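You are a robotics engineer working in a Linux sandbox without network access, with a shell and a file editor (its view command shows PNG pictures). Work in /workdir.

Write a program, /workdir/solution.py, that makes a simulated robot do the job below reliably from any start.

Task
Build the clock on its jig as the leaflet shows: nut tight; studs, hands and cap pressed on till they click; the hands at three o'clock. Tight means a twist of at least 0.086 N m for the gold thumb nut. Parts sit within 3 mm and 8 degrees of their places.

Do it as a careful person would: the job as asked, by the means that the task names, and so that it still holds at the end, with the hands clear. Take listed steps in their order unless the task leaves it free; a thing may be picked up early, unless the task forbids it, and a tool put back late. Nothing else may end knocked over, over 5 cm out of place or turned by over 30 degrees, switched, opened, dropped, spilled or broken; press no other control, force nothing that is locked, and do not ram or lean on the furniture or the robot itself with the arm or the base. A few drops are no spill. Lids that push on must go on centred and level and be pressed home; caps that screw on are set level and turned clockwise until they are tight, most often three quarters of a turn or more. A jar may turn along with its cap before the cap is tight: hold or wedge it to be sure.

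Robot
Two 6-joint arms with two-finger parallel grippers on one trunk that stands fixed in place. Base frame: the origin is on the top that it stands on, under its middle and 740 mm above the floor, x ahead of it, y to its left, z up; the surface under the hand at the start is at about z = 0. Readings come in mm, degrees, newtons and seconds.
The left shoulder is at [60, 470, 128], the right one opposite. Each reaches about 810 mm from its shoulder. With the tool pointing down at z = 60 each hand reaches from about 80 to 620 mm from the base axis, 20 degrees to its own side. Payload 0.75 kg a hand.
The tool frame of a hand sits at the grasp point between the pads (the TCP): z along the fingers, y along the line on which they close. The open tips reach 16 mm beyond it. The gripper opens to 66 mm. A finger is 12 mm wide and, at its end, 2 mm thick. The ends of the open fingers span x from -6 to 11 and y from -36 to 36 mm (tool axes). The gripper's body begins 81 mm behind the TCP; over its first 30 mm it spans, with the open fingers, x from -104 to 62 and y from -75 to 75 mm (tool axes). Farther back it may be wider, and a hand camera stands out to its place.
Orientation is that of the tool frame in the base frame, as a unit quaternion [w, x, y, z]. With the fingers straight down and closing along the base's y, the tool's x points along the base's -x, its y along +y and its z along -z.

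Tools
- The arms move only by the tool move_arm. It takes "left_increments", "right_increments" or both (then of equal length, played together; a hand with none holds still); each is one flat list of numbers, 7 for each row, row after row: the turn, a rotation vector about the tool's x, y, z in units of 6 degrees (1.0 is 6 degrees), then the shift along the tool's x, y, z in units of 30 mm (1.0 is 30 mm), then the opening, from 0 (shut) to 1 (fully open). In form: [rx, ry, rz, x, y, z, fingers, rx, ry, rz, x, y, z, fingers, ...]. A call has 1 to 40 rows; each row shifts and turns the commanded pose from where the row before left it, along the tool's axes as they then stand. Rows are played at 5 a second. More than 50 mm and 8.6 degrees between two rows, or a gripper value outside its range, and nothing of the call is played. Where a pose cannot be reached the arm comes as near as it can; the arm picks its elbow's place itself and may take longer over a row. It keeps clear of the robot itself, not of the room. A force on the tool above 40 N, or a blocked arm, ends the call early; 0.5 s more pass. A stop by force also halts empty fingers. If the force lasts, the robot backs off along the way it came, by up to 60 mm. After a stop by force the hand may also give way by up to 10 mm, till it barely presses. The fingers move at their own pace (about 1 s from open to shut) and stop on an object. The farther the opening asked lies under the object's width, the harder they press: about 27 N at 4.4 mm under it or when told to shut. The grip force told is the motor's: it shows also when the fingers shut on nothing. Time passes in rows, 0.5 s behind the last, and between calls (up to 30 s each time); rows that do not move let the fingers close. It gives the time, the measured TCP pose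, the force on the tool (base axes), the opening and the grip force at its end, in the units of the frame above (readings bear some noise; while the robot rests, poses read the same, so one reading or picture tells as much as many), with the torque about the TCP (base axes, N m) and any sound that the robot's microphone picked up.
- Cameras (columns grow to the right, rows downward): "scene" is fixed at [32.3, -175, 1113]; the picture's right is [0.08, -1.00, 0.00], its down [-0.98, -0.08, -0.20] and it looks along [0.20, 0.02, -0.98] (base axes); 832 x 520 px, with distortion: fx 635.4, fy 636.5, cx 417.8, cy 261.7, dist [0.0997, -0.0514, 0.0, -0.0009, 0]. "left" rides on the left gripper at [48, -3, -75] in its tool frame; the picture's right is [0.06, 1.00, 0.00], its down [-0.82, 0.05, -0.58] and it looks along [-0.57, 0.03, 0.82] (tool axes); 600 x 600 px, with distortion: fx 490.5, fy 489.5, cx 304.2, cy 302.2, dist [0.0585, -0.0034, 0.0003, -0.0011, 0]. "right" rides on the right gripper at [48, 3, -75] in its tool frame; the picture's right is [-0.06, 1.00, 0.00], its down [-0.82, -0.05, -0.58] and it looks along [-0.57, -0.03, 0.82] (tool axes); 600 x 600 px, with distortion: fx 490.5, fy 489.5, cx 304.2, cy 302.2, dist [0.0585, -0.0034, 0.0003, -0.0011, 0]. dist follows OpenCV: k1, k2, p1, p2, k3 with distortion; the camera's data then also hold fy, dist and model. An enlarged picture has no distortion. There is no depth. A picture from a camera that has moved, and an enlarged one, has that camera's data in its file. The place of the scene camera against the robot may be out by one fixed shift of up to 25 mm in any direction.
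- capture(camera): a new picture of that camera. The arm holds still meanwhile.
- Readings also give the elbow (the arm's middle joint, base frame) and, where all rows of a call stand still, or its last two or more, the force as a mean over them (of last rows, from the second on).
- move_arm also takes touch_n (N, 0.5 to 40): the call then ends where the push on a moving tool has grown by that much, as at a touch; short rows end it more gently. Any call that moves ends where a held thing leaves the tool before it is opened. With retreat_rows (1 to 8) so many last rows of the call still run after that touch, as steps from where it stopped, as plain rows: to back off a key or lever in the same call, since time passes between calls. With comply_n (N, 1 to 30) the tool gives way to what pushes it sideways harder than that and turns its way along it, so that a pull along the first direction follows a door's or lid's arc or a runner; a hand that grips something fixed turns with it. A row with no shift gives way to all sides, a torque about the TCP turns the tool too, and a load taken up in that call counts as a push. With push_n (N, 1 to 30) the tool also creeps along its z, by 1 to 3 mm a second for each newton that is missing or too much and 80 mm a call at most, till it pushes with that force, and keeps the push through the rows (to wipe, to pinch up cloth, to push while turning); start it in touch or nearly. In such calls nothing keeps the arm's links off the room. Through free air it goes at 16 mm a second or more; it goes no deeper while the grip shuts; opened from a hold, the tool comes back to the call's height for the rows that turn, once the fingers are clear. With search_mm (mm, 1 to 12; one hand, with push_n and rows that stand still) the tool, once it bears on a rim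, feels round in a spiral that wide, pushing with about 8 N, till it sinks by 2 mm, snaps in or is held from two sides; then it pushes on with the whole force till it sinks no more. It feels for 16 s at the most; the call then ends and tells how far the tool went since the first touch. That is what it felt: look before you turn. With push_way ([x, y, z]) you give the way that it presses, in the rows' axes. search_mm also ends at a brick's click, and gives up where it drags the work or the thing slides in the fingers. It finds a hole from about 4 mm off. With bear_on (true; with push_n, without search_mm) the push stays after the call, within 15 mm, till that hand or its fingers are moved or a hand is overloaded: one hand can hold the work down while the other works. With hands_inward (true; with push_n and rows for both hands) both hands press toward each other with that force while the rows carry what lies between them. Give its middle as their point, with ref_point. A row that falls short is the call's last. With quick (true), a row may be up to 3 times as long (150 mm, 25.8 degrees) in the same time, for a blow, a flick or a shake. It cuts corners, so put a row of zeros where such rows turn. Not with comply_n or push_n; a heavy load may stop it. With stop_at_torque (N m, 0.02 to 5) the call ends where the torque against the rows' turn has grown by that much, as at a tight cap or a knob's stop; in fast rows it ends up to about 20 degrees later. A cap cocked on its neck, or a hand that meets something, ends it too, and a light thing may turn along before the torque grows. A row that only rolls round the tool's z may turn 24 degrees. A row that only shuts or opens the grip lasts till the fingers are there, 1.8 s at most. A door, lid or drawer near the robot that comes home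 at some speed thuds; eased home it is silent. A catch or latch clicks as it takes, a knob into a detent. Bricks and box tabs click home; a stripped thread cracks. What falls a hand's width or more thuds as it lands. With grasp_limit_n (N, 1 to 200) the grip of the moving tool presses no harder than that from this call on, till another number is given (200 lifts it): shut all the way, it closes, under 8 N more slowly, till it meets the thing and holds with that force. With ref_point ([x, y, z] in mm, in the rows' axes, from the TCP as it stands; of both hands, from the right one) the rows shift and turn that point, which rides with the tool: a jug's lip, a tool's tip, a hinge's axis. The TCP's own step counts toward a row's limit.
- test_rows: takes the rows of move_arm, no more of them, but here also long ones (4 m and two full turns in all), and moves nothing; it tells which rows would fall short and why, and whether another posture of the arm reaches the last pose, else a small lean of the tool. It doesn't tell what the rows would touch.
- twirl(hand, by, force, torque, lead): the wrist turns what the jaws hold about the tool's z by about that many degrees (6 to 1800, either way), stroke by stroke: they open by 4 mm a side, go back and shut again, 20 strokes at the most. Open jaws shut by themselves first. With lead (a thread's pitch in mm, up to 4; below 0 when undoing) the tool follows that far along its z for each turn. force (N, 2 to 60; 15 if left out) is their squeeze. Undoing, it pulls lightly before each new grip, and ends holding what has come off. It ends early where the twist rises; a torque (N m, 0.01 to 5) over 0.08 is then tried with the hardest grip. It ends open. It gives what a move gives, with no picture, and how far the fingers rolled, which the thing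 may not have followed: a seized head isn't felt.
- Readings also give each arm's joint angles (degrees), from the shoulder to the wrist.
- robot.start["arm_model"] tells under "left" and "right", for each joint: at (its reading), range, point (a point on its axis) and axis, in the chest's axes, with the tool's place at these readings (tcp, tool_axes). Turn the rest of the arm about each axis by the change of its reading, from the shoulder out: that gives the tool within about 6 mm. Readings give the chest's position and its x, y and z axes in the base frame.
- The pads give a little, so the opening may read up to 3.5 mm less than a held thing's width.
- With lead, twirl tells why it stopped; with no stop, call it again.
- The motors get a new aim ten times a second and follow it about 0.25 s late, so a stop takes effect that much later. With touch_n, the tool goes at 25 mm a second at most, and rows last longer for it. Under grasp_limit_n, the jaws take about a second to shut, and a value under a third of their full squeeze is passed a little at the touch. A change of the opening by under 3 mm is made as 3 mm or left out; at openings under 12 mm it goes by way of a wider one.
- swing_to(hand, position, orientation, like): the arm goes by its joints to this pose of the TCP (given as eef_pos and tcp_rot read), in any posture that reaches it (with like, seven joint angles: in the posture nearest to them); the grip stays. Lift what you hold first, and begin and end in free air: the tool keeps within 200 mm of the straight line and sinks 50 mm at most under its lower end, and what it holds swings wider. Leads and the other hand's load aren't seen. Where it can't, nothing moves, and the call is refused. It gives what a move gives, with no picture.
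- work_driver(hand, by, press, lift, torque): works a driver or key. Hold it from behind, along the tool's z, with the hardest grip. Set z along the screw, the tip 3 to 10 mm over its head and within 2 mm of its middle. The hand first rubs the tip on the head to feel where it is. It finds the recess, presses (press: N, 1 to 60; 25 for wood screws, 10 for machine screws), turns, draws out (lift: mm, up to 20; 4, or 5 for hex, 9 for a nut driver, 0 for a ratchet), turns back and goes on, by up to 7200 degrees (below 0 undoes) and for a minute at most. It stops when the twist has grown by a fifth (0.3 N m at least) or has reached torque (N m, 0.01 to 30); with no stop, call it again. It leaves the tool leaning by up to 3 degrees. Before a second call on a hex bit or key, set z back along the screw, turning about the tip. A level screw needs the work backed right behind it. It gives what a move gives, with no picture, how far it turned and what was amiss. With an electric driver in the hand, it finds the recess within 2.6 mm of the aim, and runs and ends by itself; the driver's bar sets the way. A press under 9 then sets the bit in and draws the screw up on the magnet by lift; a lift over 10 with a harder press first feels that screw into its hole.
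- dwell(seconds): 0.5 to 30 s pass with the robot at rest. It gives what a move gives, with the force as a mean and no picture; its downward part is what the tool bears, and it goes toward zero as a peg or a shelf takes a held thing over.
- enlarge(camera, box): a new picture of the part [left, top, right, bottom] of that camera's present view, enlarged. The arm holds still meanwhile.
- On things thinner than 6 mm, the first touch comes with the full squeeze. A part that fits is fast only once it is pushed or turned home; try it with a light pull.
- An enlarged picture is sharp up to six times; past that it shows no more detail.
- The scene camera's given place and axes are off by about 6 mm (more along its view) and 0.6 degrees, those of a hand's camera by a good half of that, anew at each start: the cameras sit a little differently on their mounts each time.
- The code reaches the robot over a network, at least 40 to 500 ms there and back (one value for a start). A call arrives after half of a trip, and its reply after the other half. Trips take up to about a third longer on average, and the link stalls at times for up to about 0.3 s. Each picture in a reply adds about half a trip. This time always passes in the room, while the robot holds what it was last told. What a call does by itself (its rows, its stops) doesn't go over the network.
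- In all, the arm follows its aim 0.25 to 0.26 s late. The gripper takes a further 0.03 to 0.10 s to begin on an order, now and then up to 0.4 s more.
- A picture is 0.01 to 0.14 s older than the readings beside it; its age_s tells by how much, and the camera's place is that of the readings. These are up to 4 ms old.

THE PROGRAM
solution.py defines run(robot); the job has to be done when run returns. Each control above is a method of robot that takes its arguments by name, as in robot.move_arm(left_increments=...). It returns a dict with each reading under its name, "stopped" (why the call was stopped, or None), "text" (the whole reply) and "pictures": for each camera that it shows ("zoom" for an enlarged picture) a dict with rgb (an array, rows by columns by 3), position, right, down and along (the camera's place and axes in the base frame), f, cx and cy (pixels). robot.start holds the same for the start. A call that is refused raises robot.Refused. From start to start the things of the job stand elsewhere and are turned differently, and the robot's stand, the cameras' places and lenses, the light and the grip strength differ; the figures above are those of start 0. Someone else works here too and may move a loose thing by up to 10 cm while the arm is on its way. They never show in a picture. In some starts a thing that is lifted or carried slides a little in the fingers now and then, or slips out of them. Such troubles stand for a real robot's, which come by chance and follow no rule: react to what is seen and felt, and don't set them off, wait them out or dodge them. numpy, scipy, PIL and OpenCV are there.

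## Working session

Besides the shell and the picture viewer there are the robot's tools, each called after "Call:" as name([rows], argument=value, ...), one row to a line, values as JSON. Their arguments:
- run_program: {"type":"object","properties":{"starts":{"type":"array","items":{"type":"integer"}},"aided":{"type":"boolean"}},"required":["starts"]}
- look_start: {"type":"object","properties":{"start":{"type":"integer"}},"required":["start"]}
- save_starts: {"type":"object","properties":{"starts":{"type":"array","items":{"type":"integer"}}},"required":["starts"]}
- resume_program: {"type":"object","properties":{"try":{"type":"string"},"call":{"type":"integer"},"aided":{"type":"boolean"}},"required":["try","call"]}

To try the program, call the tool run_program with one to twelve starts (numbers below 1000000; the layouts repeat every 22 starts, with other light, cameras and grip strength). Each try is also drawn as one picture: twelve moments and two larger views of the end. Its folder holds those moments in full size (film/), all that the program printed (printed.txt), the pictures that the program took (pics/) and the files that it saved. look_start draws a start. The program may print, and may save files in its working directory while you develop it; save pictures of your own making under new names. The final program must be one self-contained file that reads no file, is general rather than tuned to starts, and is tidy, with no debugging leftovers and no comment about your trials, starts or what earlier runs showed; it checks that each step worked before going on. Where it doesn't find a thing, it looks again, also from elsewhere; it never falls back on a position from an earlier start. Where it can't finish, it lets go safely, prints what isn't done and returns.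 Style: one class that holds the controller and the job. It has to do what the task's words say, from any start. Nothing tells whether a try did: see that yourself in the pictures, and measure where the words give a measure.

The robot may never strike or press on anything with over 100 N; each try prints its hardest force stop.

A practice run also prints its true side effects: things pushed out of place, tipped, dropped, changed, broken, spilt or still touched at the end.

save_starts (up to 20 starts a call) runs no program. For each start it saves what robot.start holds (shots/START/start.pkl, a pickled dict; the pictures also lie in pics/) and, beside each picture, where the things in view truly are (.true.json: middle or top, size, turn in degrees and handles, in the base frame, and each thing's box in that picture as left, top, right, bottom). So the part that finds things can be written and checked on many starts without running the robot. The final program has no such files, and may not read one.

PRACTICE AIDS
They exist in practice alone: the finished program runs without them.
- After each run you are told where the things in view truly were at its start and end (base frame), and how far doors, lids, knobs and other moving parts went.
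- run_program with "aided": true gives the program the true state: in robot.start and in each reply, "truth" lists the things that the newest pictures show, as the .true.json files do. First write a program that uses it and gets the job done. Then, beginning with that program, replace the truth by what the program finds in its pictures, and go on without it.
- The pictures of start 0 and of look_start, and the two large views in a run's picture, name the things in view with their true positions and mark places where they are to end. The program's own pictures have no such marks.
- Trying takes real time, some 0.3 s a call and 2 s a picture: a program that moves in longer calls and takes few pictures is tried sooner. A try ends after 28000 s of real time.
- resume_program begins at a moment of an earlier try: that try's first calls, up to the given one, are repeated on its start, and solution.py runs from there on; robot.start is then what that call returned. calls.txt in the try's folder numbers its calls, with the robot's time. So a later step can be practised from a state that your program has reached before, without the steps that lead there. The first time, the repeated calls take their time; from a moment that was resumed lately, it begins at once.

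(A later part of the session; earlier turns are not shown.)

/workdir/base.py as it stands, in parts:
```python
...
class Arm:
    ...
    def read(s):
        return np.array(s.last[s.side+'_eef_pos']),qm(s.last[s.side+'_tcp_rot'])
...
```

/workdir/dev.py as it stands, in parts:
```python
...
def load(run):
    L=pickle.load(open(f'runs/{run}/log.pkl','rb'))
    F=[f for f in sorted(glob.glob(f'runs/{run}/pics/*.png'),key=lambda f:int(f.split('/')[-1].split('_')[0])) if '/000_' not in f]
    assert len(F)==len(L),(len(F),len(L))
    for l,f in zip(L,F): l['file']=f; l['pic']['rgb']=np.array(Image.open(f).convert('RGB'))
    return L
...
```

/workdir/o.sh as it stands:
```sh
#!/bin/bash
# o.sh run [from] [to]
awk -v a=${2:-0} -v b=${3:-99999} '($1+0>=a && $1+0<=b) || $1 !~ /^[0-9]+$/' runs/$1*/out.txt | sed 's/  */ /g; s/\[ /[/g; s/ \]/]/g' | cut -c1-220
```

```bash
cd /workdir && ./o.sh 038_start57 685 700 | cut -c1-150; python3 fits.py 038_start57 3 450 r668:150,150,450,450 r670:150,150,450,450 r678:150,150,450,450 668:150,150,450,450 670:150,150,450,450 r689; ./o.sh 038_start55 286 305 | grep -v "nut " | cut -c1-130
```

```text
685 941s press/<lambda> r n1 tips [343.1 -186.9 85.7] err [1.9 2.5 10.9] 1.6 F [-1 -1 16] w 11.2
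685 off [-4. -1.7 1.3] 1 3
686 942s press/lower r n1 tips [340.7 -188.2 83.] err [0.5 1.5 6.5] 0.8 F [2 2 16] w 10.9
687 943s press/lower r n1 tips [339.9 -188.6 82.3] err [0.9 2.5 10.] 1.5 F [0 2 18] w 10.9
688 944s release/put r n1 tips [339.5 -188.8 82.3] err [-0.3 -0.2 -0.] 0.1 F [0 2 2] w 10.9
689 fingers 24.0 -> 23.8 0.1
690 946s inspect/fit_part r n4 tips [339.4 -188.8 98.7] err [-0.2 0.3 -1.7] 0.1 F [1 1 -6] w 27.9
691 see right dial True m0.98 n255 s0.6 [-0. 0.1 0.4 -0.1 -0. -0.] [347.7 -184.7 45.8] y-0.3 t0.0
691 LEFT cap [] m0.19 [0. -0. -0.3 -0. -0. 0.]
691 MISHAP cap it did not stay in its place
691 MARK mishap691 cpu 140
692 948s travel/park l n2 tips [421.7 470.8 280.3] err [1.6 0.8 0.3] 0.3 F [6 0 3] w 66.0
693 950s travel/park r n11 tips [420.4 -469.2 275.9] err [0.3 0.9 -4.1] 0.5 F [-2 0 -4] w 27.9
694 see scene dial True m0.98 n425 s0.9 [0.2 0.1 -0.7 0. -0.2 -0.2] [347.7 -185. 45.8] y-0.1 t0.0
695 see scene mat True m0.97 n120 s2.6 [-0.1 1.2 -2.3 -0.3 0.2 0.1] [386.8 -407.3 -0.] y-1.5 t0.0
696 candidate [368. -155. 52.] m0.73 s0.81
696 plan cap [24.9 0. 15.6 50.6]
697 955s travel/take r n11 tips [366.8 -155.9 85.3] err [-0.5 -0.4 -1.4] 0.5 F [0 1 4] w 66.0
698 see right dial True m0.97 n180 s0.5 [0.3 0.4 -0.4 -0. 0. -0.1] [347.7 -185. 45.8] y-0.1 t0.0
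698 part m0.57 [-1.6 -1.3 -0. 0. -0. 0.]
699 956s take/fit_part r n3 tips [365.8 -157.2 67.3] err [-0.5 -0.6 -1.3] 0.1 F [0 1 4] w 25.8
700 see right dial True m0.98 n158 s0.8 [0.1 -0.3 0.3 0. -0. 0.1] [347.7 -185. 45.8] y-0.1 t0.0
700 part m0.50 [-0.7 -0.3 -0. -0. -0. 0.]
 File "solution.py", line 1780, in run
 main(self); mark(self, 'end')
 ~~~~^^^^^^
 File "solution.py", line 1794, in main
 self.build()
 ~~~~~~~~~~^^
 File "solution.py", line 1682, in build
 self.attempt(*step)
 ~~~~~~~~~~~~^^^^^^^
 File "solution.py", line 1752, in attempt
 _at(self, name, *a)
 ~~~^^^^^^^^^^^^^^^^
 File "solution.py", line 1676, in attempt
 self.take_stock()
 ~~~~~~~~~~~~~~~^^
 File "solution.py", line 1120, in take_stock
 self.park(arm)
 ~~~~~~~~~^^^^^
 File "solution.py", line 1138, in park
 self.travel(arm, self.aside(arm, ASIDES[0]))
 ~~~~~~~~~~~^^^^^^^^^^^^^^^^^^^^^^^^^^^^^^^^^
 File "solution.py", line 867, in travel
 if self.play(arm, rise + across + self.straight(arm, over, goal, across[-1], 0.5 * pace), opening, 0):
 ~~~~~~~~~^^^^^^^^^^^^^^^^^^^^^^^^^^^^^^^^^^^^^^^^^^^^^^^^^^^^^^^^^^^^^^^^^^^^^^^^^^^^^^^^^^^^^^^^^
 File "solution.py", line 1730, in g
 r = f(self, *a, **k); after(self, r, *a, **k); return r
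 File "solution.py", line 784, in play
 self.check_grip(arm)
 ~~~~~~~~~~~~~~~^^^^^
 File "solution.py", line 796, in check_grip
 raise Mishap("it slipped out of the fingers")
<run_path>.Mishap: it slipped out of the fingers

286 see right dial True m0.91 n245 s0.6 [-0.1 -0. -0.1 0.1 -0.2 0.1] [352.8 -184.7 45.9] y-0.1 t0.0
287 478s settle/tighten r n1 tips [353. -184.9 59.5] err [0.2 -0.2 3.] 0.6 F [-6 -6 0] w 39.6
288 479s settle/tighten r n1 tips [352.5 -184.9 57.2] err [-0.2 -0.2 0.7] 0.2 F [-5 -6 0] w 39.6
289 fingers 0 -> 22.7 24.4
290 482s roll/tighten r n5 tips [352.5 -184.5 56.5] err [-0.3 0.2 0.] 1.2 F [-6 -7 0] w 22.7
291 483s roll/tighten r n5 tips [352.3 -184.5 56.4] err [-0.5 0.2 -0.1] 1.9 F [-2 -2 -4] w 22.7
292 485s roll/tighten r n5 tips [350.7 -183.3 56.6] err [-2.1 1.3 0.1] 1.3 F [-2 -1 -1] w 23.1
293 487s roll/tighten r n5 tips [350.4 -182.9 56.7] err [-2.4 1.7 0.2] 0.5 F [-3 -3 0] w 22.4
294 488s roll/tighten r n5 tips [350.5 -176.3 58.] err [-2.5 8.1 1.5] 1.7 F [-3 2 1] w 21.8
295 490s roll/tighten r n5 tips [351.9 -174.4 59.] err [-1.2 9.9 2.5] 2.1 F [3 5 -5] w 20.0
296 492s roll/tighten r n5 tips [353.2 -173.2 60.7] err [-0. 11.1 4.2] 2.3 F [9 13 -2] w 17.8
297 !! move_arm stopped in row 5 (right hand): the held thing left the tool; the commanded pose is now the measured one ['stopped 
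297 494s roll/tighten r n5 tips [360.1 -174.7 65.8] err [6.7 9.4 9.2] 2.9 F [2 1 0] w 0.0
298 495s roll/tighten r n5 tips [358.4 -183.7 65.5] err [5.3 0.8 9.] 1.6 F [6 6 0] w 0.0
299 497s roll/tighten r n5 tips [355.1 -183.4 61.6] err [2.1 1.2 5.1] 1.0 F [7 7 -3] w 0.0
300 499s roll/tighten r n5 tips [355.2 -183.5 63.1] err [2.2 1.1 6.5] 0.9 F [8 8 -1] w 0.0
301 500s roll/tighten r n5 tips [355.3 -183. 63.] err [2.3 1.6 6.4] 0.8 F [8 7 -1] w 0.0
302 501s release/tighten r n1 tips [355. -182.9 63.1] err [-0.3 0.1 0.1] 0.0 F [1 1 -4] w 0.0
303 fingers 40 -> 40.0 0.1
304 511s roll/tighten r n40 tips [355.8 -182.6 63.2] err [2.8 2. 6.6] 0.8 F [6 6 1] w 40.0
305 see right dial False m0.09 n259 s0.9 [1.6 0.3 2.4 -0.1 0.5 0.2] [352.8 -184.7 45.9] y-0.1 t0.0
```

View /workdir/v/a.png

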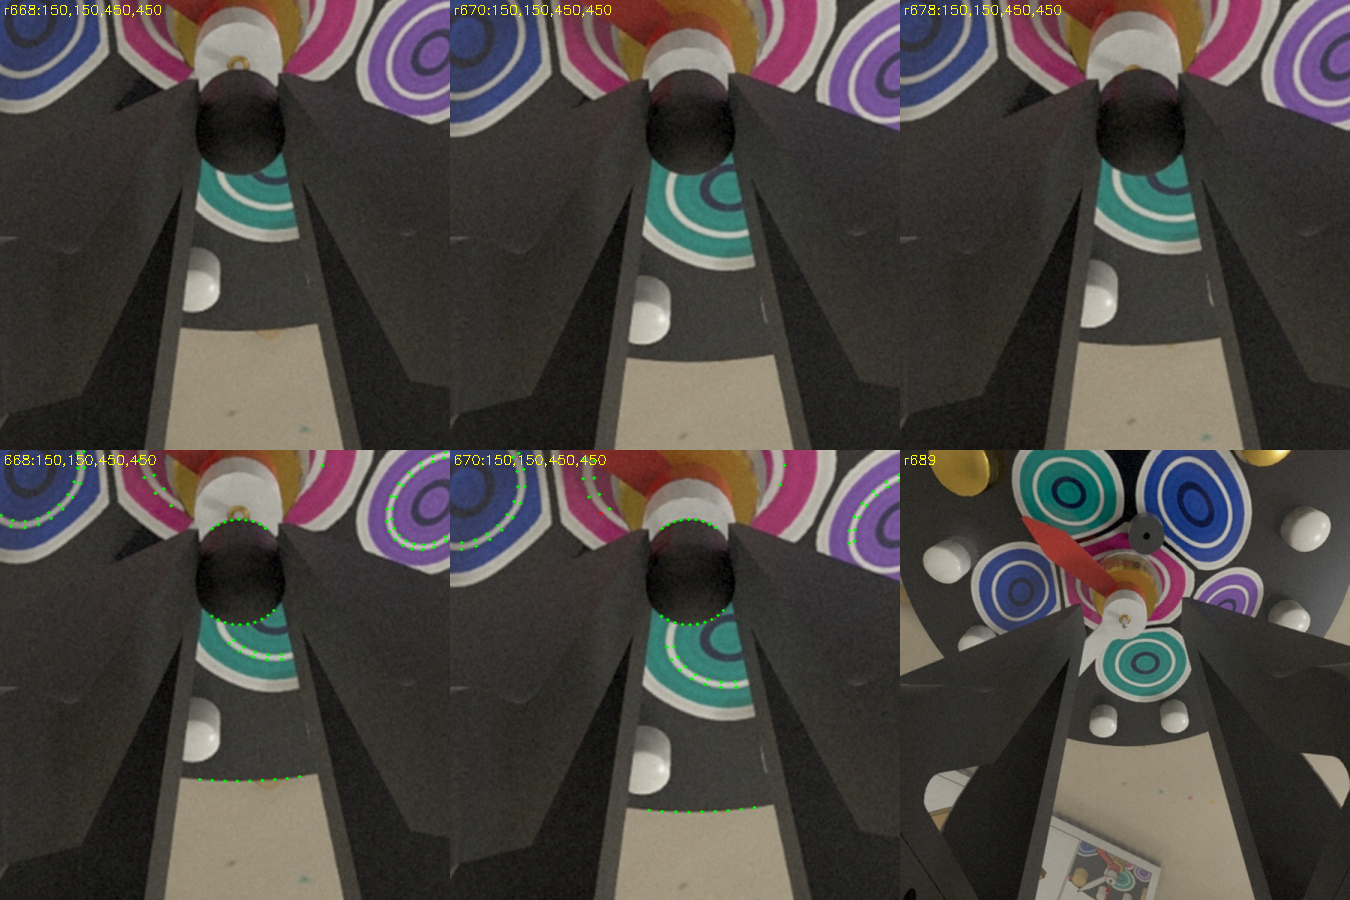

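View /workdir/runs/038_start47/film.png

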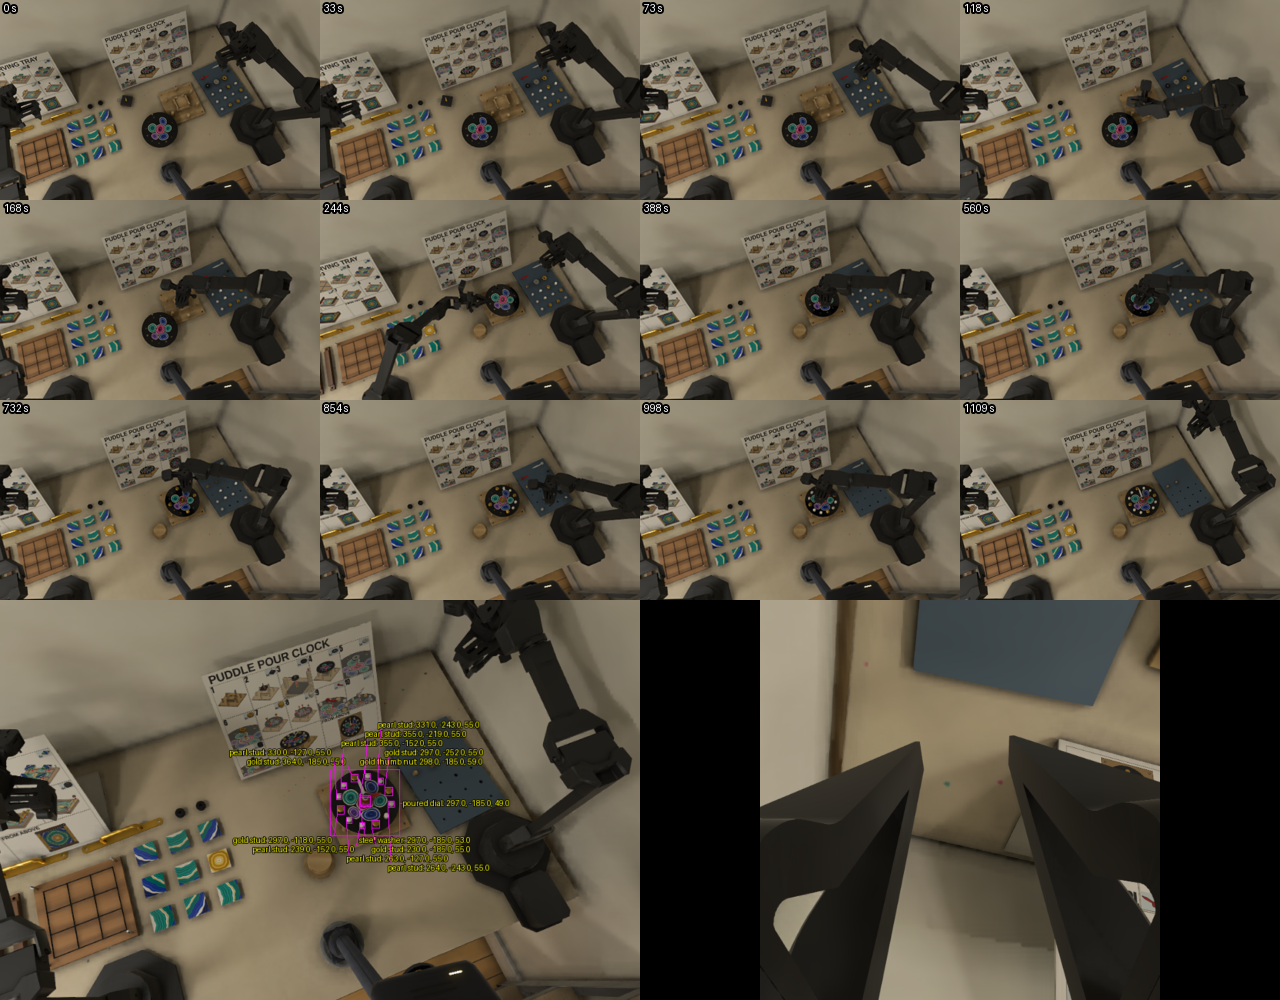

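```bash
cd /workdir && python3 - <<'E'
import json,glob,re,numpy as np
for d in sorted(glob.glob('runs/03[018]_*')):
    L=[tuple(map(float,m)) for m in re.findall(r'nut (\d+) lag (\S+) felt (\S+)',open(d+'/out.txt').read())]
    if not L: continue
    L=np.array(L); tw=L[:,1:].mean(1); k=np.argmax((tw>0.11)&(L[:,0]>1900))
    print(d[5:],'free max %.2f %.2f tw %.3f |'%(*L[:k-1,1:].max(0),tw[:k-1].max()),' '.join('%d:%.2f/%.2f'%tuple(r) for r in L[k-1:k+4]))
for n in range(22):
    o={}
    for f in glob.glob(f'shots/{n}/pics/*.true.json'):
        t=json.load(open(f)); t=t['things'] if isinstance(t,dict) else t
        for x in t:
            if 'leaflet' in x['name']: o[x['name'][:5]]=(np.round(x['centre']).astype(int).tolist(),round(x['yaw']),np.round(x['size']).astype(int).tolist())
    print(n,o)
E
./o.sh 038_start47 0 45 | grep -E "travel|plan" | cut -c1-130; head -40 runs/038_start47/calls.txt | tr '\n' ';'
```

```text
030_start12 free max 0.10 0.12 tw 0.088 | 2148:0.06/0.05 2188:0.21/0.21 2198:0.20/0.30
030_start14 free max 0.08 0.10 tw 0.090 | 2140:0.07/0.01 2180:0.17/0.21 2190:0.23/0.34
030_start15 free max 0.11 0.10 tw 0.091 | 2158:0.09/0.02 2198:0.25/0.24 2208:0.32/0.37
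030_start16 free max 0.08 0.10 tw 0.086 | 2140:0.02/0.03 2180:0.16/0.20 2190:0.19/0.26 2200:0.24/0.33
030_start17 free max 0.14 0.11 tw 0.103 | 2150:0.10/0.08 2160:0.14/0.09 2170:0.12/0.08 2180:0.18/0.12 2190:0.26/0.25
030_start18 free max 0.07 0.12 tw 0.083 | 2145:-0.01/0.12 2185:0.15/0.23 2195:0.18/0.27 2205:0.14/0.34
030_start21 free max 0.08 0.11 tw 0.083 | 2153:0.06/0.07 2193:0.16/0.29 2203:0.18/0.27
030_start25 free max 0.08 0.09 tw 0.075 | 2140:0.05/0.06 2180:0.14/0.22 2190:0.18/0.25 2200:0.13/0.25
030_start28 free max 0.08 0.13 tw 0.101 | 2159:0.01/0.09 2199:0.17/0.19 2209:0.19/0.30
030_start42 free max 0.08 0.12 tw 0.096 | 2180:0.09/0.12 2190:0.18/0.31 2200:0.25/0.30
030_start5 free max 0.07 0.13 tw 0.090 | 2147:0.06/0.10 2157:0.12/0.15 2167:0.11/0.13 2177:0.17/0.24 2187:0.17/0.28
031_start41 free max 0.08 0.12 tw 0.080 | 2140:0.06/0.04 2180:0.13/0.16 2190:0.15/0.22 2200:0.20/0.21 2210:0.22/0.27
031_start5 free max 0.07 0.12 tw 0.077 | 2147:0.03/0.10 2187:0.13/0.27 2197:0.21/0.31
038_start44 free max 0.09 0.11 tw 0.097 | 2152:0.03/0.04 2192:0.20/0.23 2202:0.23/0.34
038_start45 free max 0.06 0.12 tw 0.081 | 2163:0.03/0.14 2173:0.10/0.17 2183:0.12/0.19 2193:0.15/0.21 2203:0.16/0.26
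038_start46 free max 0.10 0.10 tw 0.091 | 2148:0.03/0.02 2188:0.21/0.30 2198:0.18/0.29
038_start47 free max 0.09 0.11 tw 0.101 | 2150:0.07/0.07 2190:0.17/0.21 2200:0.23/0.31
038_start48 free max 0.08 0.11 tw 0.081 | 2150:0.05/0.01 2190:0.20/0.19 2200:0.17/0.24 2210:0.23/0.34
038_start51 free max 0.08 0.09 tw 0.081 | 2148:0.06/0.04 2188:0.15/0.18 2198:0.19/0.21 2208:0.28/0.42
038_start52 free max 0.06 0.12 tw 0.084 | 2146:0.03/0.05 2186:0.12/0.22 2196:0.15/0.27 2206:0.22/0.31
038_start53 free max 0.08 0.11 tw 0.093 | 2157:0.10/0.11 2167:0.15/0.13 2177:0.14/0.19 2187:0.17/0.15 2197:0.21/0.27
038_start54 free max 0.10 0.11 tw 0.104 | 2150:0.05/0.03 2190:0.14/0.19 2200:0.17/0.27 2210:0.18/0.26
038_start55 free max 0.06 0.10 tw 0.057 | 2151:0.00/0.04 2191:0.12/0.19 2201:0.17/0.34 2211:0.10/0.14 2221:0.02/0.05
038_start57 free max 0.08 0.11 tw 0.067 | 2150:0.07/0.10 2160:0.10/0.16 2170:0.06/0.13 2180:0.14/0.23 2190:0.17/0.19
038_start64 free max 0.09 0.09 tw 0.084 | 2140:0.06/0.06 2180:0.15/0.17 2190:0.21/0.31
0 {}
1 {}
2 {}
3 {}
4 {}
5 {}
6 {}
7 {}
8 {}
9 {}
10 {}
11 {}
12 {}
13 {}
14 {}
15 {}
16 {}
17 {}
18 {}
19 {}
20 {}
21 {}
23 53s travel/survey l n13 tips [189.1 -6.4 136.7] err [-1.9 1.6 1.7] 0.1 F [-2 6 -2] w 65.9
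25 58s travel/survey l n13 tips [247.3 28.4 105.7] err [-0.5 0.8 -0.9] 0.2 F [-1 -1 3] w 65.9
27 63s travel/survey l n12 tips [275.3 -122.2 146.5] err [-0.5 0.1 8.5] 0.6 F [-1 0 1] w 65.9
29 67s travel/survey l n12 tips [129.8 -24.6 106.1] err [-1. -1.2 -0.6] 0.3 F [-2 -16 0] w 65.9
31 73s travel/park l n19 tips [420.7 471.1 276.7] err [0.8 1. -3.2] 0.4 F [7 1 1] w 65.9
32 76s travel/survey r n11 tips [189. -42.9 136.4] err [-2.1 -1.7 1.4] 0.3 F [-3 -7 -3] w 65.9
34 80s travel/survey r n11 tips [130.9 -24.5 106.5] err [-0. -0.7 -0.2] 0.3 F [-2 1 3] w 65.9
36 84s travel/survey r n8 tips [233.2 -128.3 118.] err [0.4 1.9 -1.5] 0.2 F [2 8 -1] w 65.9
38 88s travel/survey r n14 tips [281.4 -203.8 154.4] err [-0.1 0.3 -0.6] 0.4 F [2 2 0] w 65.9
40 92s travel/park r n10 tips [419.2 -470.8 279.7] err [-0.8 -1.1 -0.7] 0.2 F [-3 1 -4] w 65.9
40 plan right 30 -35 21.5
41 98s travel/seat_movement r n17 tips [368.8 50.6 80.] err [-1.9 -0.3 -0.8] 0.2 F [1 2 4] w 65.9
1 0.3 s capture;2 17.6 s enlarge;3 18.3 s capture;4 22.6 s enlarge;5 23.4 s capture;6 27.4 s enlarge;7 28.2 s capture;8 33.5 s enlarge;9 35.4 s swing_to;10 36.4 s move_arm;11 36.8 s capture;12 39.0 s move_arm;13 39.4 s capture;14 41.0 s move_arm;15 41.4 s capture;16 43.0 s swing_to;17 44.1 s move_arm;18 44.5 s capture;19 46.6 s move_arm;20 47.0 s capture;21 48.5 s move_arm;22 48.9 s capture;23 52.6 s move_arm;24 53.0 s capture;25 57.8 s move_arm;26 58.2 s capture;27 62.8 s move_arm;28 63.3 s capture;29 67.1 s move_arm;30 67.5 s capture;31 72.9 s move_arm;32 76.0 s move_arm;33 76.3 s capture;34 80.5 s move_arm;35 80.8 s capture;36 83.8 s move_arm;37 84.1 s capture;38 88.4 s move_arm;39 88.8 s capture;40 92.2 s move_arm;
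```

```bash
cd /workdir && ls && wc -l src/*.py && cat src/a_geometry.py src/b_shapes.py
```

```text
base.py
bound.pkl
dev.py
dial_ortho.npy
dialm.py
e.py
ed.py
err.pkl
err.py
err2.py
err3.py
err4.py
fing.py
fits.py
fr.py
jigm.py
kin.py
ld.py
lib.py
matm.py
mk.py
mont.py
mv.pkl
mv.py
o.sh
ortho.py
p.py
pc.pkl
pc.py
pics
pk.py
q.py
rings.py
runs
shape.py
shots
sm.sh
solution.py
src
src_v1
src_v2
src_v3
start0
t1.py
t10.py
t11.py
t12.py
t13.py
t14.py
t15.py
t16.py
t17.py
t2.py
t3.py
t4.py
t5.py
t6.py
t7.py
t8.py
t9.py
t_scan.py
tr.py
v
views.pkl
vis.py
x1.py
x2.py
x20.py
x21.py
x3.py
x4.py
x5.py
x6.py
x7.py
xc.py
  221 src/a_geometry.py
  261 src/b_shapes.py
  198 src/c_vision.py
  348 src/d_control.py
  669 src/e_job.py
   98 src/z_dev.py
 1795 total
"""Builds the puddle pour clock on its jig, in the order of its leaflet.

Things are found by fitting the outlines of their known shapes to the edges in a picture.  Every
picture of the hand's camera also corrects a model of the arm's own errors.  Units are mm, degrees
and newtons; a pose is a 4 x 4 matrix.
"""
import itertools
import re
from types import SimpleNamespace

import cv2
import numpy as np
from numpy.linalg import inv, norm
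from scipy.spatial.transform import Rotation


# ---------------------------------------------------------------------------------------- poses

def turn(vector):
    return cv2.Rodrigues(np.radians(np.asarray(vector, float)))[0]


def rx(angle):
    return turn((angle, 0, 0))


def ry(angle):
    return turn((0, angle, 0))


def rz(angle):
    return turn((0, 0, angle))


def pose(rotation=np.eye(3), position=(0, 0, 0)):
    T = np.eye(4)
    T[:3, :3], T[:3, 3] = rotation, position
    return T


def shift(x=0.0, y=0.0, z=0.0):
    return pose(position=(x, y, z))


def raised(T, height):
    return shift(z=height) @ T


def apply(T, points):
    return np.asarray(points, float) @ T[:3, :3].T + T[:3, 3]


def nudge(T, step):
    """T shifted by step[:3] and turned about its own origin by step[3:], both in the outer axes."""
    return pose(turn(step[3:6]) @ T[:3, :3], T[:3, 3] + step[:3])


def gap(A, B):
    """The step that nudges B to A."""
    return np.r_[A[:3, 3] - B[:3, 3], Rotation.from_matrix(A[:3, :3] @ B[:3, :3].T).as_rotvec(degrees=True)]


def wrap(angle):
    return (angle + 180) % 360 - 180


def heading(vector):
    return np.degrees(np.arctan2(vector[1], vector[0]))


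def yaw_of(T):
    return heading(T[:2, 0])


def tilt_of(T):
    return np.degrees(np.arccos(np.clip(T[2, 2], -1, 1)))


def spread(*sigmas):
    """Covariance of a step with these standard deviations."""
    return np.diag(np.maximum(sigmas, 1e-3) ** 2)


# ------------------------------------------------------------------------------------- the arms

TIP = 16.0              # the finger tips lie this far beyond the TCP
OPEN = 66.0
UPPER_ARM = np.array([59.55, 0, 300])
FOREARM = 300.0
STRETCH = 600.0         # the wrist is taken no farther than this from the shoulder
FLANGE = pose(ry(90), (199.7, 0, 0))
JOINT_RANGE = np.array([(-175, 175), (-104, 70), (18, 178), (-175, 175), (-105, 126), (-175, 175)], float)
WRIST_STIFFNESS = 0.115     # N m for each degree that the last joint is held back
GIVE = np.array([0.0115, 0.0115, 0.0115, 0.02, 0.02, 0])    # degrees that a joint gives for each N and mm of lever per degree
PLAY = np.array([0.1, 0.12, 0.3, 0.25, 0.4, 0.3])           # what a joint's reading may be off by after any move

# How unsure the errors of an arm are at first: the joints' zeros, their give under load, the hand's seat
# on the wrist, the foot's place on the bench, and the joints' play.
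ARM_DOUBT = np.r_[0.7, 1.2, 1.2, 1.5, 2, 2, 0, 0.5, 0.5, 0.7, 0.8, 0.2, 5, 5, 5, 1, 1, 1.5, 3, 3, 4, 0.4, 0.4, 0, PLAY]

# Balls (x, y, z, radius) that cover the hand behind its fingers: the rail, the camera, the bracket, the body.
HAND = np.array([(0, 68, -80, 9), (0, -68, -80, 9), (0, 68, -92, 9), (0, -68, -92, 9), (0, 35, -87, 16), (0, -35, -87, 16),
                 (54, 12, -80, 16), (54, -12, -80, 16), (54, 0, -100, 22), (-98, 0, -110, 24), (-60, 0, -115, 22),
                 (0, 0, -125, 42), (0, 0, -195, 42)], float)
FINGERS = np.array([(slope * back, y * (33 + 0.45 * back), TIP - back, 0)
                    for slope in (0.33, -0.52) for y in (1, 0, -1) for back in range(0, 97, 12)])


def shoulder(side):
    """side is 1 for the right arm and -1 for the left one."""
    return np.array([60.0, -470.0 * side, 128.0])


def links(q, side):
    """Poses of the six links and of the tool."""
    chain = [pose(rz(side * q[0]), shoulder(side))]
    for step in (pose(ry(q[1])), pose(ry(q[2] - 90), UPPER_ARM), pose(rx(side * q[3]), (FOREARM, 0, 0)),
                 pose(ry(q[4])), pose(rx(side * q[5])), FLANGE):
        chain.append(chain[-1] @ step)
    return chain


def jacobian(q, side):
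    """The tool's step for one degree of each joint."""
    chain = links(q, side)
    axes = np.array([T[:3, k] * (1 if k == 1 else side) for T, k in zip(chain, (2, 1, 1, 0, 1, 0))])
    levers = [chain[-1][:3, 3] - T[:3, 3] for T in chain[:6]]
    return np.vstack([np.radians(np.cross(axes, levers)).T, axes.T])


def joints(T, side, bend=1):
    """Joint angles for the tool pose T; bend is the sign of the wrist's middle joint."""
    wrist = (T @ inv(FLANGE))[:3, 3] - shoulder(side)
    reach, upper = min(norm(wrist), STRETCH), norm(UPPER_ARM)
    at_shoulder, at_elbow = np.degrees(np.arccos(np.clip(
        [(upper ** 2 + reach ** 2 - FOREARM ** 2) / (2 * upper * reach),
         (upper ** 2 + FOREARM ** 2 - reach ** 2) / (2 * upper * FOREARM)], -1, 1)))
    crank = heading(UPPER_ARM[[2, 0]])
    swing = heading(wrist)
    lift = 90 - np.degrees(np.arcsin(wrist[2] / norm(wrist))) - at_shoulder - crank
    elbow = 180 - at_elbow + crank
    R = (rz(swing) @ ry(lift + elbow - 90)).T @ T[:3, :3] @ FLANGE[:3, :3].T
    return np.array([side * swing, lift, elbow, side * heading((-bend * R[2, 0], bend * R[1, 0])),
                     bend * np.degrees(np.arccos(np.clip(R[0, 0], -1, 1))),
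                     side * heading((bend * R[0, 2], bend * R[0, 1]))])


def tool_at(tips, yaw, lean=0.0, roll=0.0):
    """Tool pose with the finger tips at a point.  The camera faces along yaw; with lean 0 the fingers
    point down, with a lean below 0 they point ahead."""
    return pose(rz(yaw) @ ry(180 + lean) @ rz(roll), tips) @ shift(z=-TIP)


def backed(T, distance):
    """The tool drawn back so that its camera keeps in view what lay between the finger tips."""
    return T @ shift(x=max(0.3 * distance - 9, 0), z=-distance)


def camera_yaw(T):
    return heading(T[:2, 1]) - 90


def tips_of(T):
    return apply(T, (0, 0, TIP))


def posture(T, side, near=np.zeros(6)):
    """The joint angles for T that roll the forearm least from where it is."""
    return min((joints(T, side, bend) for bend in (1, -1)), key=lambda q: abs(q[3] - near[3]))


def arm_error(q, side, errors):
    """The step from where the tool is read to where it truly is."""
    zero, give, hand, foot, play = errors.reshape(5, 6)
    base = pose(position=shoulder(side))
    bent = links(q + zero + play + give * jacobian(q, side)[2] / 8, side)[-1]
    return gap(nudge(base, foot) @ inv(base) @ bent @ nudge(np.eye(4), hand), links(q, side)[-1])


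def trail(q, side, way):
    """How far the joints stay behind their commands, by weight and by friction against the way (-1 to 1) they go."""
    weight = (jacobian(q, side)[2] + np.cross(np.radians(jacobian(q, side)[3:].T), -115 * links(q, side)[-1][:3, 2])[:, 2])
    sag = np.array([0, 0.29, -0.3, 0, -0.12, 0]) + weight * (0, 0.175, 0, 0.2, 0.2, 0)
    return sag + way * (np.array([0.12, 0.13, 0.4, 0.18, 0.18, 0.12]) + abs(weight) * (0, 0.082, 0, 0.06, 0.06, 0))


def arm_balls(q, side):
    """Middles and radii of balls that cover the hand, the forearm and the top of the upper arm."""
    chain = links(q, side)
    middles = np.vstack([apply(chain[6], HAND[:, :3]), apply(chain[2], [(x, 0, 0) for x in (60, 140, 220)]),
                         apply(chain[1], [(0, 35, 300), (0, -35, 300)])])
    return middles, np.r_[HAND[:, 3], 45, 35, 35, 12, 12]


def from_post(points, middle, radius, top):
    """Distances from an upright cylinder that stands on the bench."""
    out, up = norm(points[:, :2] - middle[:2], axis=1) - radius, points[:, 2] - top
    return np.where((out > 0) & (up > 0), np.hypot(out, up), np.maximum(out, up))


def from_foot(T, side):
    """How far the hand stays from the eight-sided foot of its arm, beyond what the robot keeps clear."""
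    balls = np.vstack([HAND, FINGERS])
    at = apply(T, balls[:, :3])
    x, y = abs(at - shoulder(side))[:, :2].T
    beside = np.max([x, y, (x + y) / np.sqrt(2)], 0) - 116 + 0.4 * np.maximum(30 - at[:, 2], 0)
    return (np.minimum(np.maximum(beside, at[:, 2] - 92), from_post(at, shoulder(side), 75, 160)) - balls[:, 3]).min()


def from_itself(q, side):
    """How well the hand stays clear of the arm's foot and of its forearm."""
    chain = links(q, side)
    beside = apply(inv(chain[2]) @ chain[6], HAND[:11, :3])
    beside[:, 0] -= np.clip(beside[:, 0], 0, 260)
    return min(3 * from_foot(chain[6], side), (norm(beside, axis=1) - HAND[:11, 3] - 25).min())


def from_block(points, T, half_x, half_y, top):
    return (abs(apply(inv(T), points)) - (half_x, half_y, top)).max(1)


# ------------------------------------------------------------------------------------- outlines
# An outline is an array of edge points.  A row holds the place, the edge's direction, and the mix of
# red, green, blue and warmth that grows from the edge's left to its right (zeros where either may be).
# A shape is a function that gives a thing's outline as seen from an eye in the thing's own frame.

ANY = np.zeros(4)
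DARK = np.array([1, 1, 1, 0]) / 3
LIGHT = -DARK
BLACK = np.array([0.0, 0.3, 0.7, 0.0])
BLUE = np.array([0.9, 0.0, -0.4, 0.0])
GOLD = np.array([-0.55, 0.0, 0.7, 0.0])
WHITE = np.array([-1.1, 0.0, 0.6, 0.0])
RED = np.array([-0.5, 0.7, 0.0, 0.0])
WOOD = np.array([-0.5, 0.0, 0.8, 0.0])
COOL = np.array([0.0, 0.0, 0.0, 1.0])
WARM = -COOL
PALE = LIGHT + 0.3 * COOL

JIG_Z = 8.0
NEST_Z = 26.0           # floor of the jig's nest
NEST_WALL = 7.0
POST_Z = 44.0           # tops of the jig's posts
DIAL_Z = 46.0           # the dial's underside on the jig
POSTS = [rz(60 * k) @ (80.5, 0, 0) for k in range(6)]
PIN = np.array([85.0, 0, 0])
STAND_Z = 40.0          # the dial's underside on its stand
DIAL_R, DIAL_H, HOLE_RING = 88.0, 6.0, 67.0
CASE_H, SHAFT_TOP = 16.0, 61.0
MAT_Z = 11.0
TIGHT = 0.086           # N m

# The thin white rings of the dial's pattern: middle, half axes, turn, third harmonic in per cent.
RINGS = [(-38.98, -0.45, 10.44, 15.51, 169.8, -1.0, 1.4), (-19.08, 37.35, 8.28, 10.56, 101.4, -0.8, -2.1),
         (-13.47, -37.18, 9.80, 11.72, 26.4, -0.4, -0.1), (-0.06, -1.99, 13.35, 17.95, 43.4, 0.2, -0.5),
         (21.94, 29.34, 12.20, 13.03, 48.2, 0.0, 0.1), (28.84, -32.03, 9.76, 12.88, 93.7, -1.1, 1.8)]


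def kind(radius, side, height, on_blue, colour, grip, entry, free=2.2, clicks=True, bore=0.0, blade=(), peg=0.0):
    """A small round part.  Its frame lies in the middle of its underside (a stud's peg is below that), side is
    the height of its upright wall, and a blade is given by (length, half width) along x.  Its edges show as on_blue
    against the mat and as colour elsewhere.  The finger tips hold it at the height grip.  It meets its shaft or
    hole at the height entry above its home, and may be let go below free."""
    return SimpleNamespace(**locals())


KINDS = {
    "rubber washer": kind(13.0, 4.0, 4.0, BLACK, BLACK, -1.5, 45, 7, False, bore=4.3),
    "steel washer": kind(14.5, 1.6, 1.6, WARM + LIGHT / 2, ANY, -2.2, 35, 7, False, bore=4.3),
    "nut": kind(12.0, 9.6, 10.0, GOLD, GOLD, 2.5, 33.5, 6.2, False, bore=4.3),
    "gold stud": kind(8.9, 9.2, 12.0, GOLD, GOLD, 3.5, 5, peg=5.0),
    "pearl stud": kind(6.5, 9.3, 12.0, WHITE, PALE, 3.5, 5, peg=5.0),
    "hour hand": kind(7.5, 8.1, 8.1, RED, RED, 2.3, 22, bore=2.5, blade=((9, 3.95), (30.9, 5.66), (44.4, 0.6))),
    "minute hand": kind(7.5, 8.1, 8.1, WHITE, PALE, 2.3, 13.5, bore=1.75, blade=((9, 3.65), (43.3, 4.1), (62.4, 0.6))),
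    "cap": kind(6.0, 8.7, 10.0, WARM + DARK / 2, DARK, 2.8, 5),
}

LEAFLET = [("movement", 1), ("rubber washer", 1), ("dial", 1), ("steel washer", 1), ("nut", 1), ("gold stud", 4),
           ("pearl stud", 8), ("hour hand", 1), ("minute hand", 1), ("cap", 1)]

# The big things: the heights and turns at which they are sought, how far they reach from their middles, and
# the share of their outlines that has to show in an enlarged picture.
THINGS = {"dial": SimpleNamespace(heights=[STAND_Z], yaws=range(0, 360, 5), radius=105, match=0.45),
          "jig": SimpleNamespace(heights=[0], yaws=range(-30, 31, 2), radius=125, match=0.45),
          "mat": SimpleNamespace(heights=[0], yaws=range(-39, 40, 3), radius=170, match=0.45),
          "movement": SimpleNamespace(heights=[0, NEST_Z + NEST_WALL], yaws=range(0, 90, 6), radius=70, match=0.5)}
# Places for the left hand that are out of the scene camera's way; those for the right hand are mirrored.
ASIDES = [(420, 470, 280), (300, 380, 190), (70, 185, 150)]

# The places of the kit's mat, from its middle.
PEGS = [(30, 72, 20), (30, 18, 20)]
POCKETS = [("rubber washer", PEGS[0], 0), ("steel washer", PEGS[1], 0), ("nut", (30, -34, MAT_Z), 0),
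           ("hour hand", (85, 72, MAT_Z), -90), ("minute hand", (115, -72, MAT_Z), 90), ("cap", (60, -78, MAT_Z), 0)]
POCKETS += [("pearl stud", (x, y, MAT_Z), 0) for x in (-23, -69, -115) for y in (72, 24, -24, -72)]


def line(a, b, count, colour=ANY):
    a, b = np.asarray(a, float), np.asarray(b, float)
    along = (np.arange(count)[:, None] + 0.5) / count
    return np.c_[a + along * (b - a), np.tile(np.r_[(b - a) / norm(b - a), colour], (count, 1))]


def arc(centre, radius, count, colour=ANY, start=0.0, end=360.0):
    angle = np.radians(start + (end - start) * (np.arange(count) + 0.5) / count)
    cos, sin, zero = np.cos(angle), np.sin(angle), np.zeros(count)
    return np.c_[centre + radius * np.c_[cos, sin, zero], -sin, cos, zero, np.tile(colour, (count, 1))]


def moved(T, outline):
    return np.c_[apply(T, outline[:, :3]), outline[:, 3:6] @ T[:3, :3].T, outline[:, 6:]]


def placed(T, shape):
    return lambda eye: moved(T, shape(apply(inv(T), eye)))


def joined(shapes):
    return lambda eye: np.vstack([shape(eye) for shape in shapes])


def drum(eye, radius, low, high, colour, count=12, centre=np.zeros(3), far=True, near=True):
    """Outline of an upright cylinder: its sides, the far rim of its top and the near rim of its foot."""
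    towards, out = heading(eye - centre), max(norm((eye - centre)[:2]), 1.001 * radius)
    half = np.degrees(np.arccos(radius / out))
    foot, top = centre + (0, 0, low), centre + (0, 0, high)
    left, right = (rz(towards + angle) @ (radius, 0, 0) for angle in (half, -half))
    on_side = round(count / 3 * min(2.5 * np.sqrt(out ** 2 - radius ** 2) / norm(eye - top), 1))
    on_foot = round(count * half / 90)
    parts = [line(foot + left, top + left, on_side, colour), line(top + right, foot + right, on_side, colour)]
    if far:
        parts.append(arc(top, radius, 2 * count - on_foot, colour, towards + half, towards + 360 - half))
    if near:
        parts.append(arc(foot, radius, on_foot, colour, towards - half, towards + half))
    return np.vstack(parts)


def slab(eye, half_x, half_y, low, high, colour, count, rounding=0.0, sunk=False):
    """Outline of a flat box with rounded edges; of its top alone if its foot is sunk in something."""
    sides = []
    for k in range(4):
        R = rz(90 * k)
        out, along = (half_y, half_x) if k % 2 else (half_x, half_y)
        x, _, z = R.T @ eye
        axis = np.array([out - rounding, 0, low + rounding if x > out and not sunk else high - rounding])
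        sight = heading((x - axis[0], z - axis[2]))
        edge = axis + ry(-0.3 * sight if x > out and sunk else 90 - sight) @ (rounding, 0, 0)
        sides.append(line(R @ (edge + (0, 4 - along, 0)), R @ (edge + (0, along - 4, 0)), count, colour))
    return np.vstack(sides)


def not_behind(outline, eye, centre, radius):
    """The points of an outline that a level disc doesn't hide."""
    points = outline[:, :3]
    part = (centre[2] - points[:, 2]) / (eye[2] - points[:, 2])
    crossing = points + part[:, None] * (eye - points)
    return outline[(part < 0) | (norm((crossing - centre)[:, :2], axis=1) > radius)]


def covered(shape, discs):
    """A shape without what level discs, each given by its centre and radius, hide of it."""
    def rest(eye):
        outline = shape(eye)
        for centre, radius in discs:
            outline = not_behind(outline, eye, centre, radius)
        return outline

    return rest


def finger_outline(width):
    parts = []
    for side in (1, -1):
        mirror = np.array([1, side, 1])
        outer, near, far = (np.array([x, width / 2 + y, TIP]) for x, y in ((5, 1.86), (5, -0.1), (-5, -0.1)))
        back, flank = np.array([0.198, 0.444, -1]), np.array([-0.363, 0.102, -1])
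        for a, b, count in ((outer + 28 * back, outer + back, 24), (near - (1, 0, 0), far + (1, 0, 0), 10),
                            (far + flank, far + 40 * flank, 24)):
            parts.append(line(a * mirror, b * mirror, count, side * DARK))
    return np.vstack(parts)


def finger_corners(width, side, backs=(0, 62)):
    return np.array([(x + slope * back, side * (width / 2 + y + rise * back), TIP - back) for back in backs
                     for x, slope in ((5.5, 0.198), (-5.5, -0.363)) for y, rise in ((-0.1, 0.102), (1.9, 0.444))])


def lowest(T, width):
    """Height of the lowest point of the fingers."""
    return min(apply(T, finger_corners(width, side))[:, 2].min() for side in (1, -1))


def jig_shape(eye):
    parts = [slab(eye, 95.3, 95.3, 0, 7, WOOD, 28), drum(eye, 2.2, POST_Z + 4, POST_Z + 9.2, RED, 9, PIN, near=False)]
    parts += [arc(rz(90 * k) @ (82.5, 82.5, 8), 3.9, 12, -WOOD) for k in range(4)]
    parts += [arc(post + (0, 0, POST_Z + 0.3), 6.9, 12) for post in POSTS[1:]]
    return np.vstack(parts)


def shaft_shape(eye):
    """The movement's stepped shaft."""
    steps = ((4.25, CASE_H, 38.5, WARM), (2.7, 38.5, 47.3, COOL), (1.5, 47.3, 55.3, WARM), (0.7, 55.3, SHAFT_TOP, COOL))
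    return np.vstack([arc((0, 0, low), radius, 8, colour, heading(eye) - 75, heading(eye) + 75) for radius, low, _, colour in steps]
                     + [drum(eye, radius, low, high, colour, 18, far=False, near=False) for radius, low, high, colour in steps[::2]])


def movement_shape(eye, colour=COOL + DARK, sunk=False):
    """The hanger points along x."""
    hanger = np.vstack([line((33, -10.1, 1), (47, -10.1, 1), 4, COOL), line((54.1, -3, 1), (54.1, 3, 1), 3, COOL),
                        line((47, 10.1, 1), (33, 10.1, 1), 4, COOL), arc((45, 0, 1), 3.8, 10, WARM)])
    over_case = hanger[:, :3] + (eye - hanger[:, :3]) * CASE_H / eye[2]
    return np.vstack([slab(eye, 28, 28, 0, CASE_H, colour, 16, 3, sunk), shaft_shape(eye), hanger[abs(over_case[:, :2]).max(1) > 29]])


def held_movement_shape(eye):
    return movement_shape(eye, COOL + DARK / 4)


def nested_movement_shape(eye):
    return movement_shape(eye, COOL + DARK / 4, sunk=True)


MOVEMENT_HULLS = [np.array(list(itertools.product((-29, 29), (-29, 29), (0, CASE_H)))),
                  np.array(list(itertools.product((28, 55), (-12, 12), (0, 2))))]


def hole_place(hour):
    return rz(-30 * hour) @ (HOLE_RING, 0, DIAL_H)


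def ring_outline(ring, scale, colour, count=24):
    x, y, a, b, angle, cos3, sin3 = ring

    def at(t):
        size = scale * (1 + (cos3 * np.cos(3 * t) + sin3 * np.sin(3 * t)) / 100)
        return np.c_[a * size * np.cos(t), b * size * np.sin(t), 0 * t] @ rz(angle).T + (x, y, DIAL_H)

    around = np.arange(count) * 2 * np.pi / count
    ahead = at(around + 1e-4) - at(around)
    return np.c_[at(around), ahead / norm(ahead, axis=1)[:, None], np.tile(colour, (count, 1))]


DIAL_FACE = np.vstack(
    [arc(np.array([0, 0, DIAL_H]), DIAL_R, 160, DARK, 3, 357), line((81, 3.3, DIAL_H), (88, 3.3, DIAL_H), 3, DARK),
     line((88, -3.3, DIAL_H), (81, -3.3, DIAL_H), 3, DARK)]
    + [arc(hole_place(hour), 3.18 if hour % 3 else 4.4, 12, LIGHT) for hour in range(12)]
    + [ring_outline(ring, scale, colour) for ring in RINGS for scale, colour in ((1.06, LIGHT), (0.94, DARK))])


def dial_shape(eye):
    """The notch, at twelve o'clock, points along x."""
    return DIAL_FACE


def part_shape(name, on_mat, count=18):
    part = KINDS[name]
    colour = part.on_blue if on_mat else part.colour

    def shape(eye):
        outline = drum(eye, part.radius, 0, part.side, colour, count)
        if name == "gold stud":     # its wall mirrors what is around it, but its dome stays bright
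            return np.vstack([outline, arc((0, 0, part.side), part.radius, count, GOLD, heading(eye) - 75, heading(eye) + 75)])
        if not part.blade:
            return outline
        corners = [(x, -y, 1) for x, y in part.blade] + [(x, y, 1) for x, y in part.blade[::-1]]
        blade = np.vstack([line(corners[k], corners[k + 1], count // 2, colour) for k in (0, 1, 3, 4)])
        return np.vstack([outline[(outline[:, 0] < 6) | (outline[:, 2] > 0)], arc((0, 0, part.height), part.bore, 10, -colour),
                          not_behind(blade, eye, (0, 0, part.height), part.radius + 1)])

    return shape


def part_hulls(name):
    """Sets of points whose hulls cover a part."""
    part = KINDS[name]
    hub = np.vstack([arc(np.array([0, 0, z]), part.radius + 0.5, 12)[:, :3] for z in (0, part.height)])
    return [hub] + [np.array([(x, side * y, 1) for x, y in ((0, 3), *part.blade) for side in (1, -1)])] * bool(part.blade)


def mat_shape(eye):
    return slab(eye, 145, 100, 0, MAT_Z, BLUE, 30)
```

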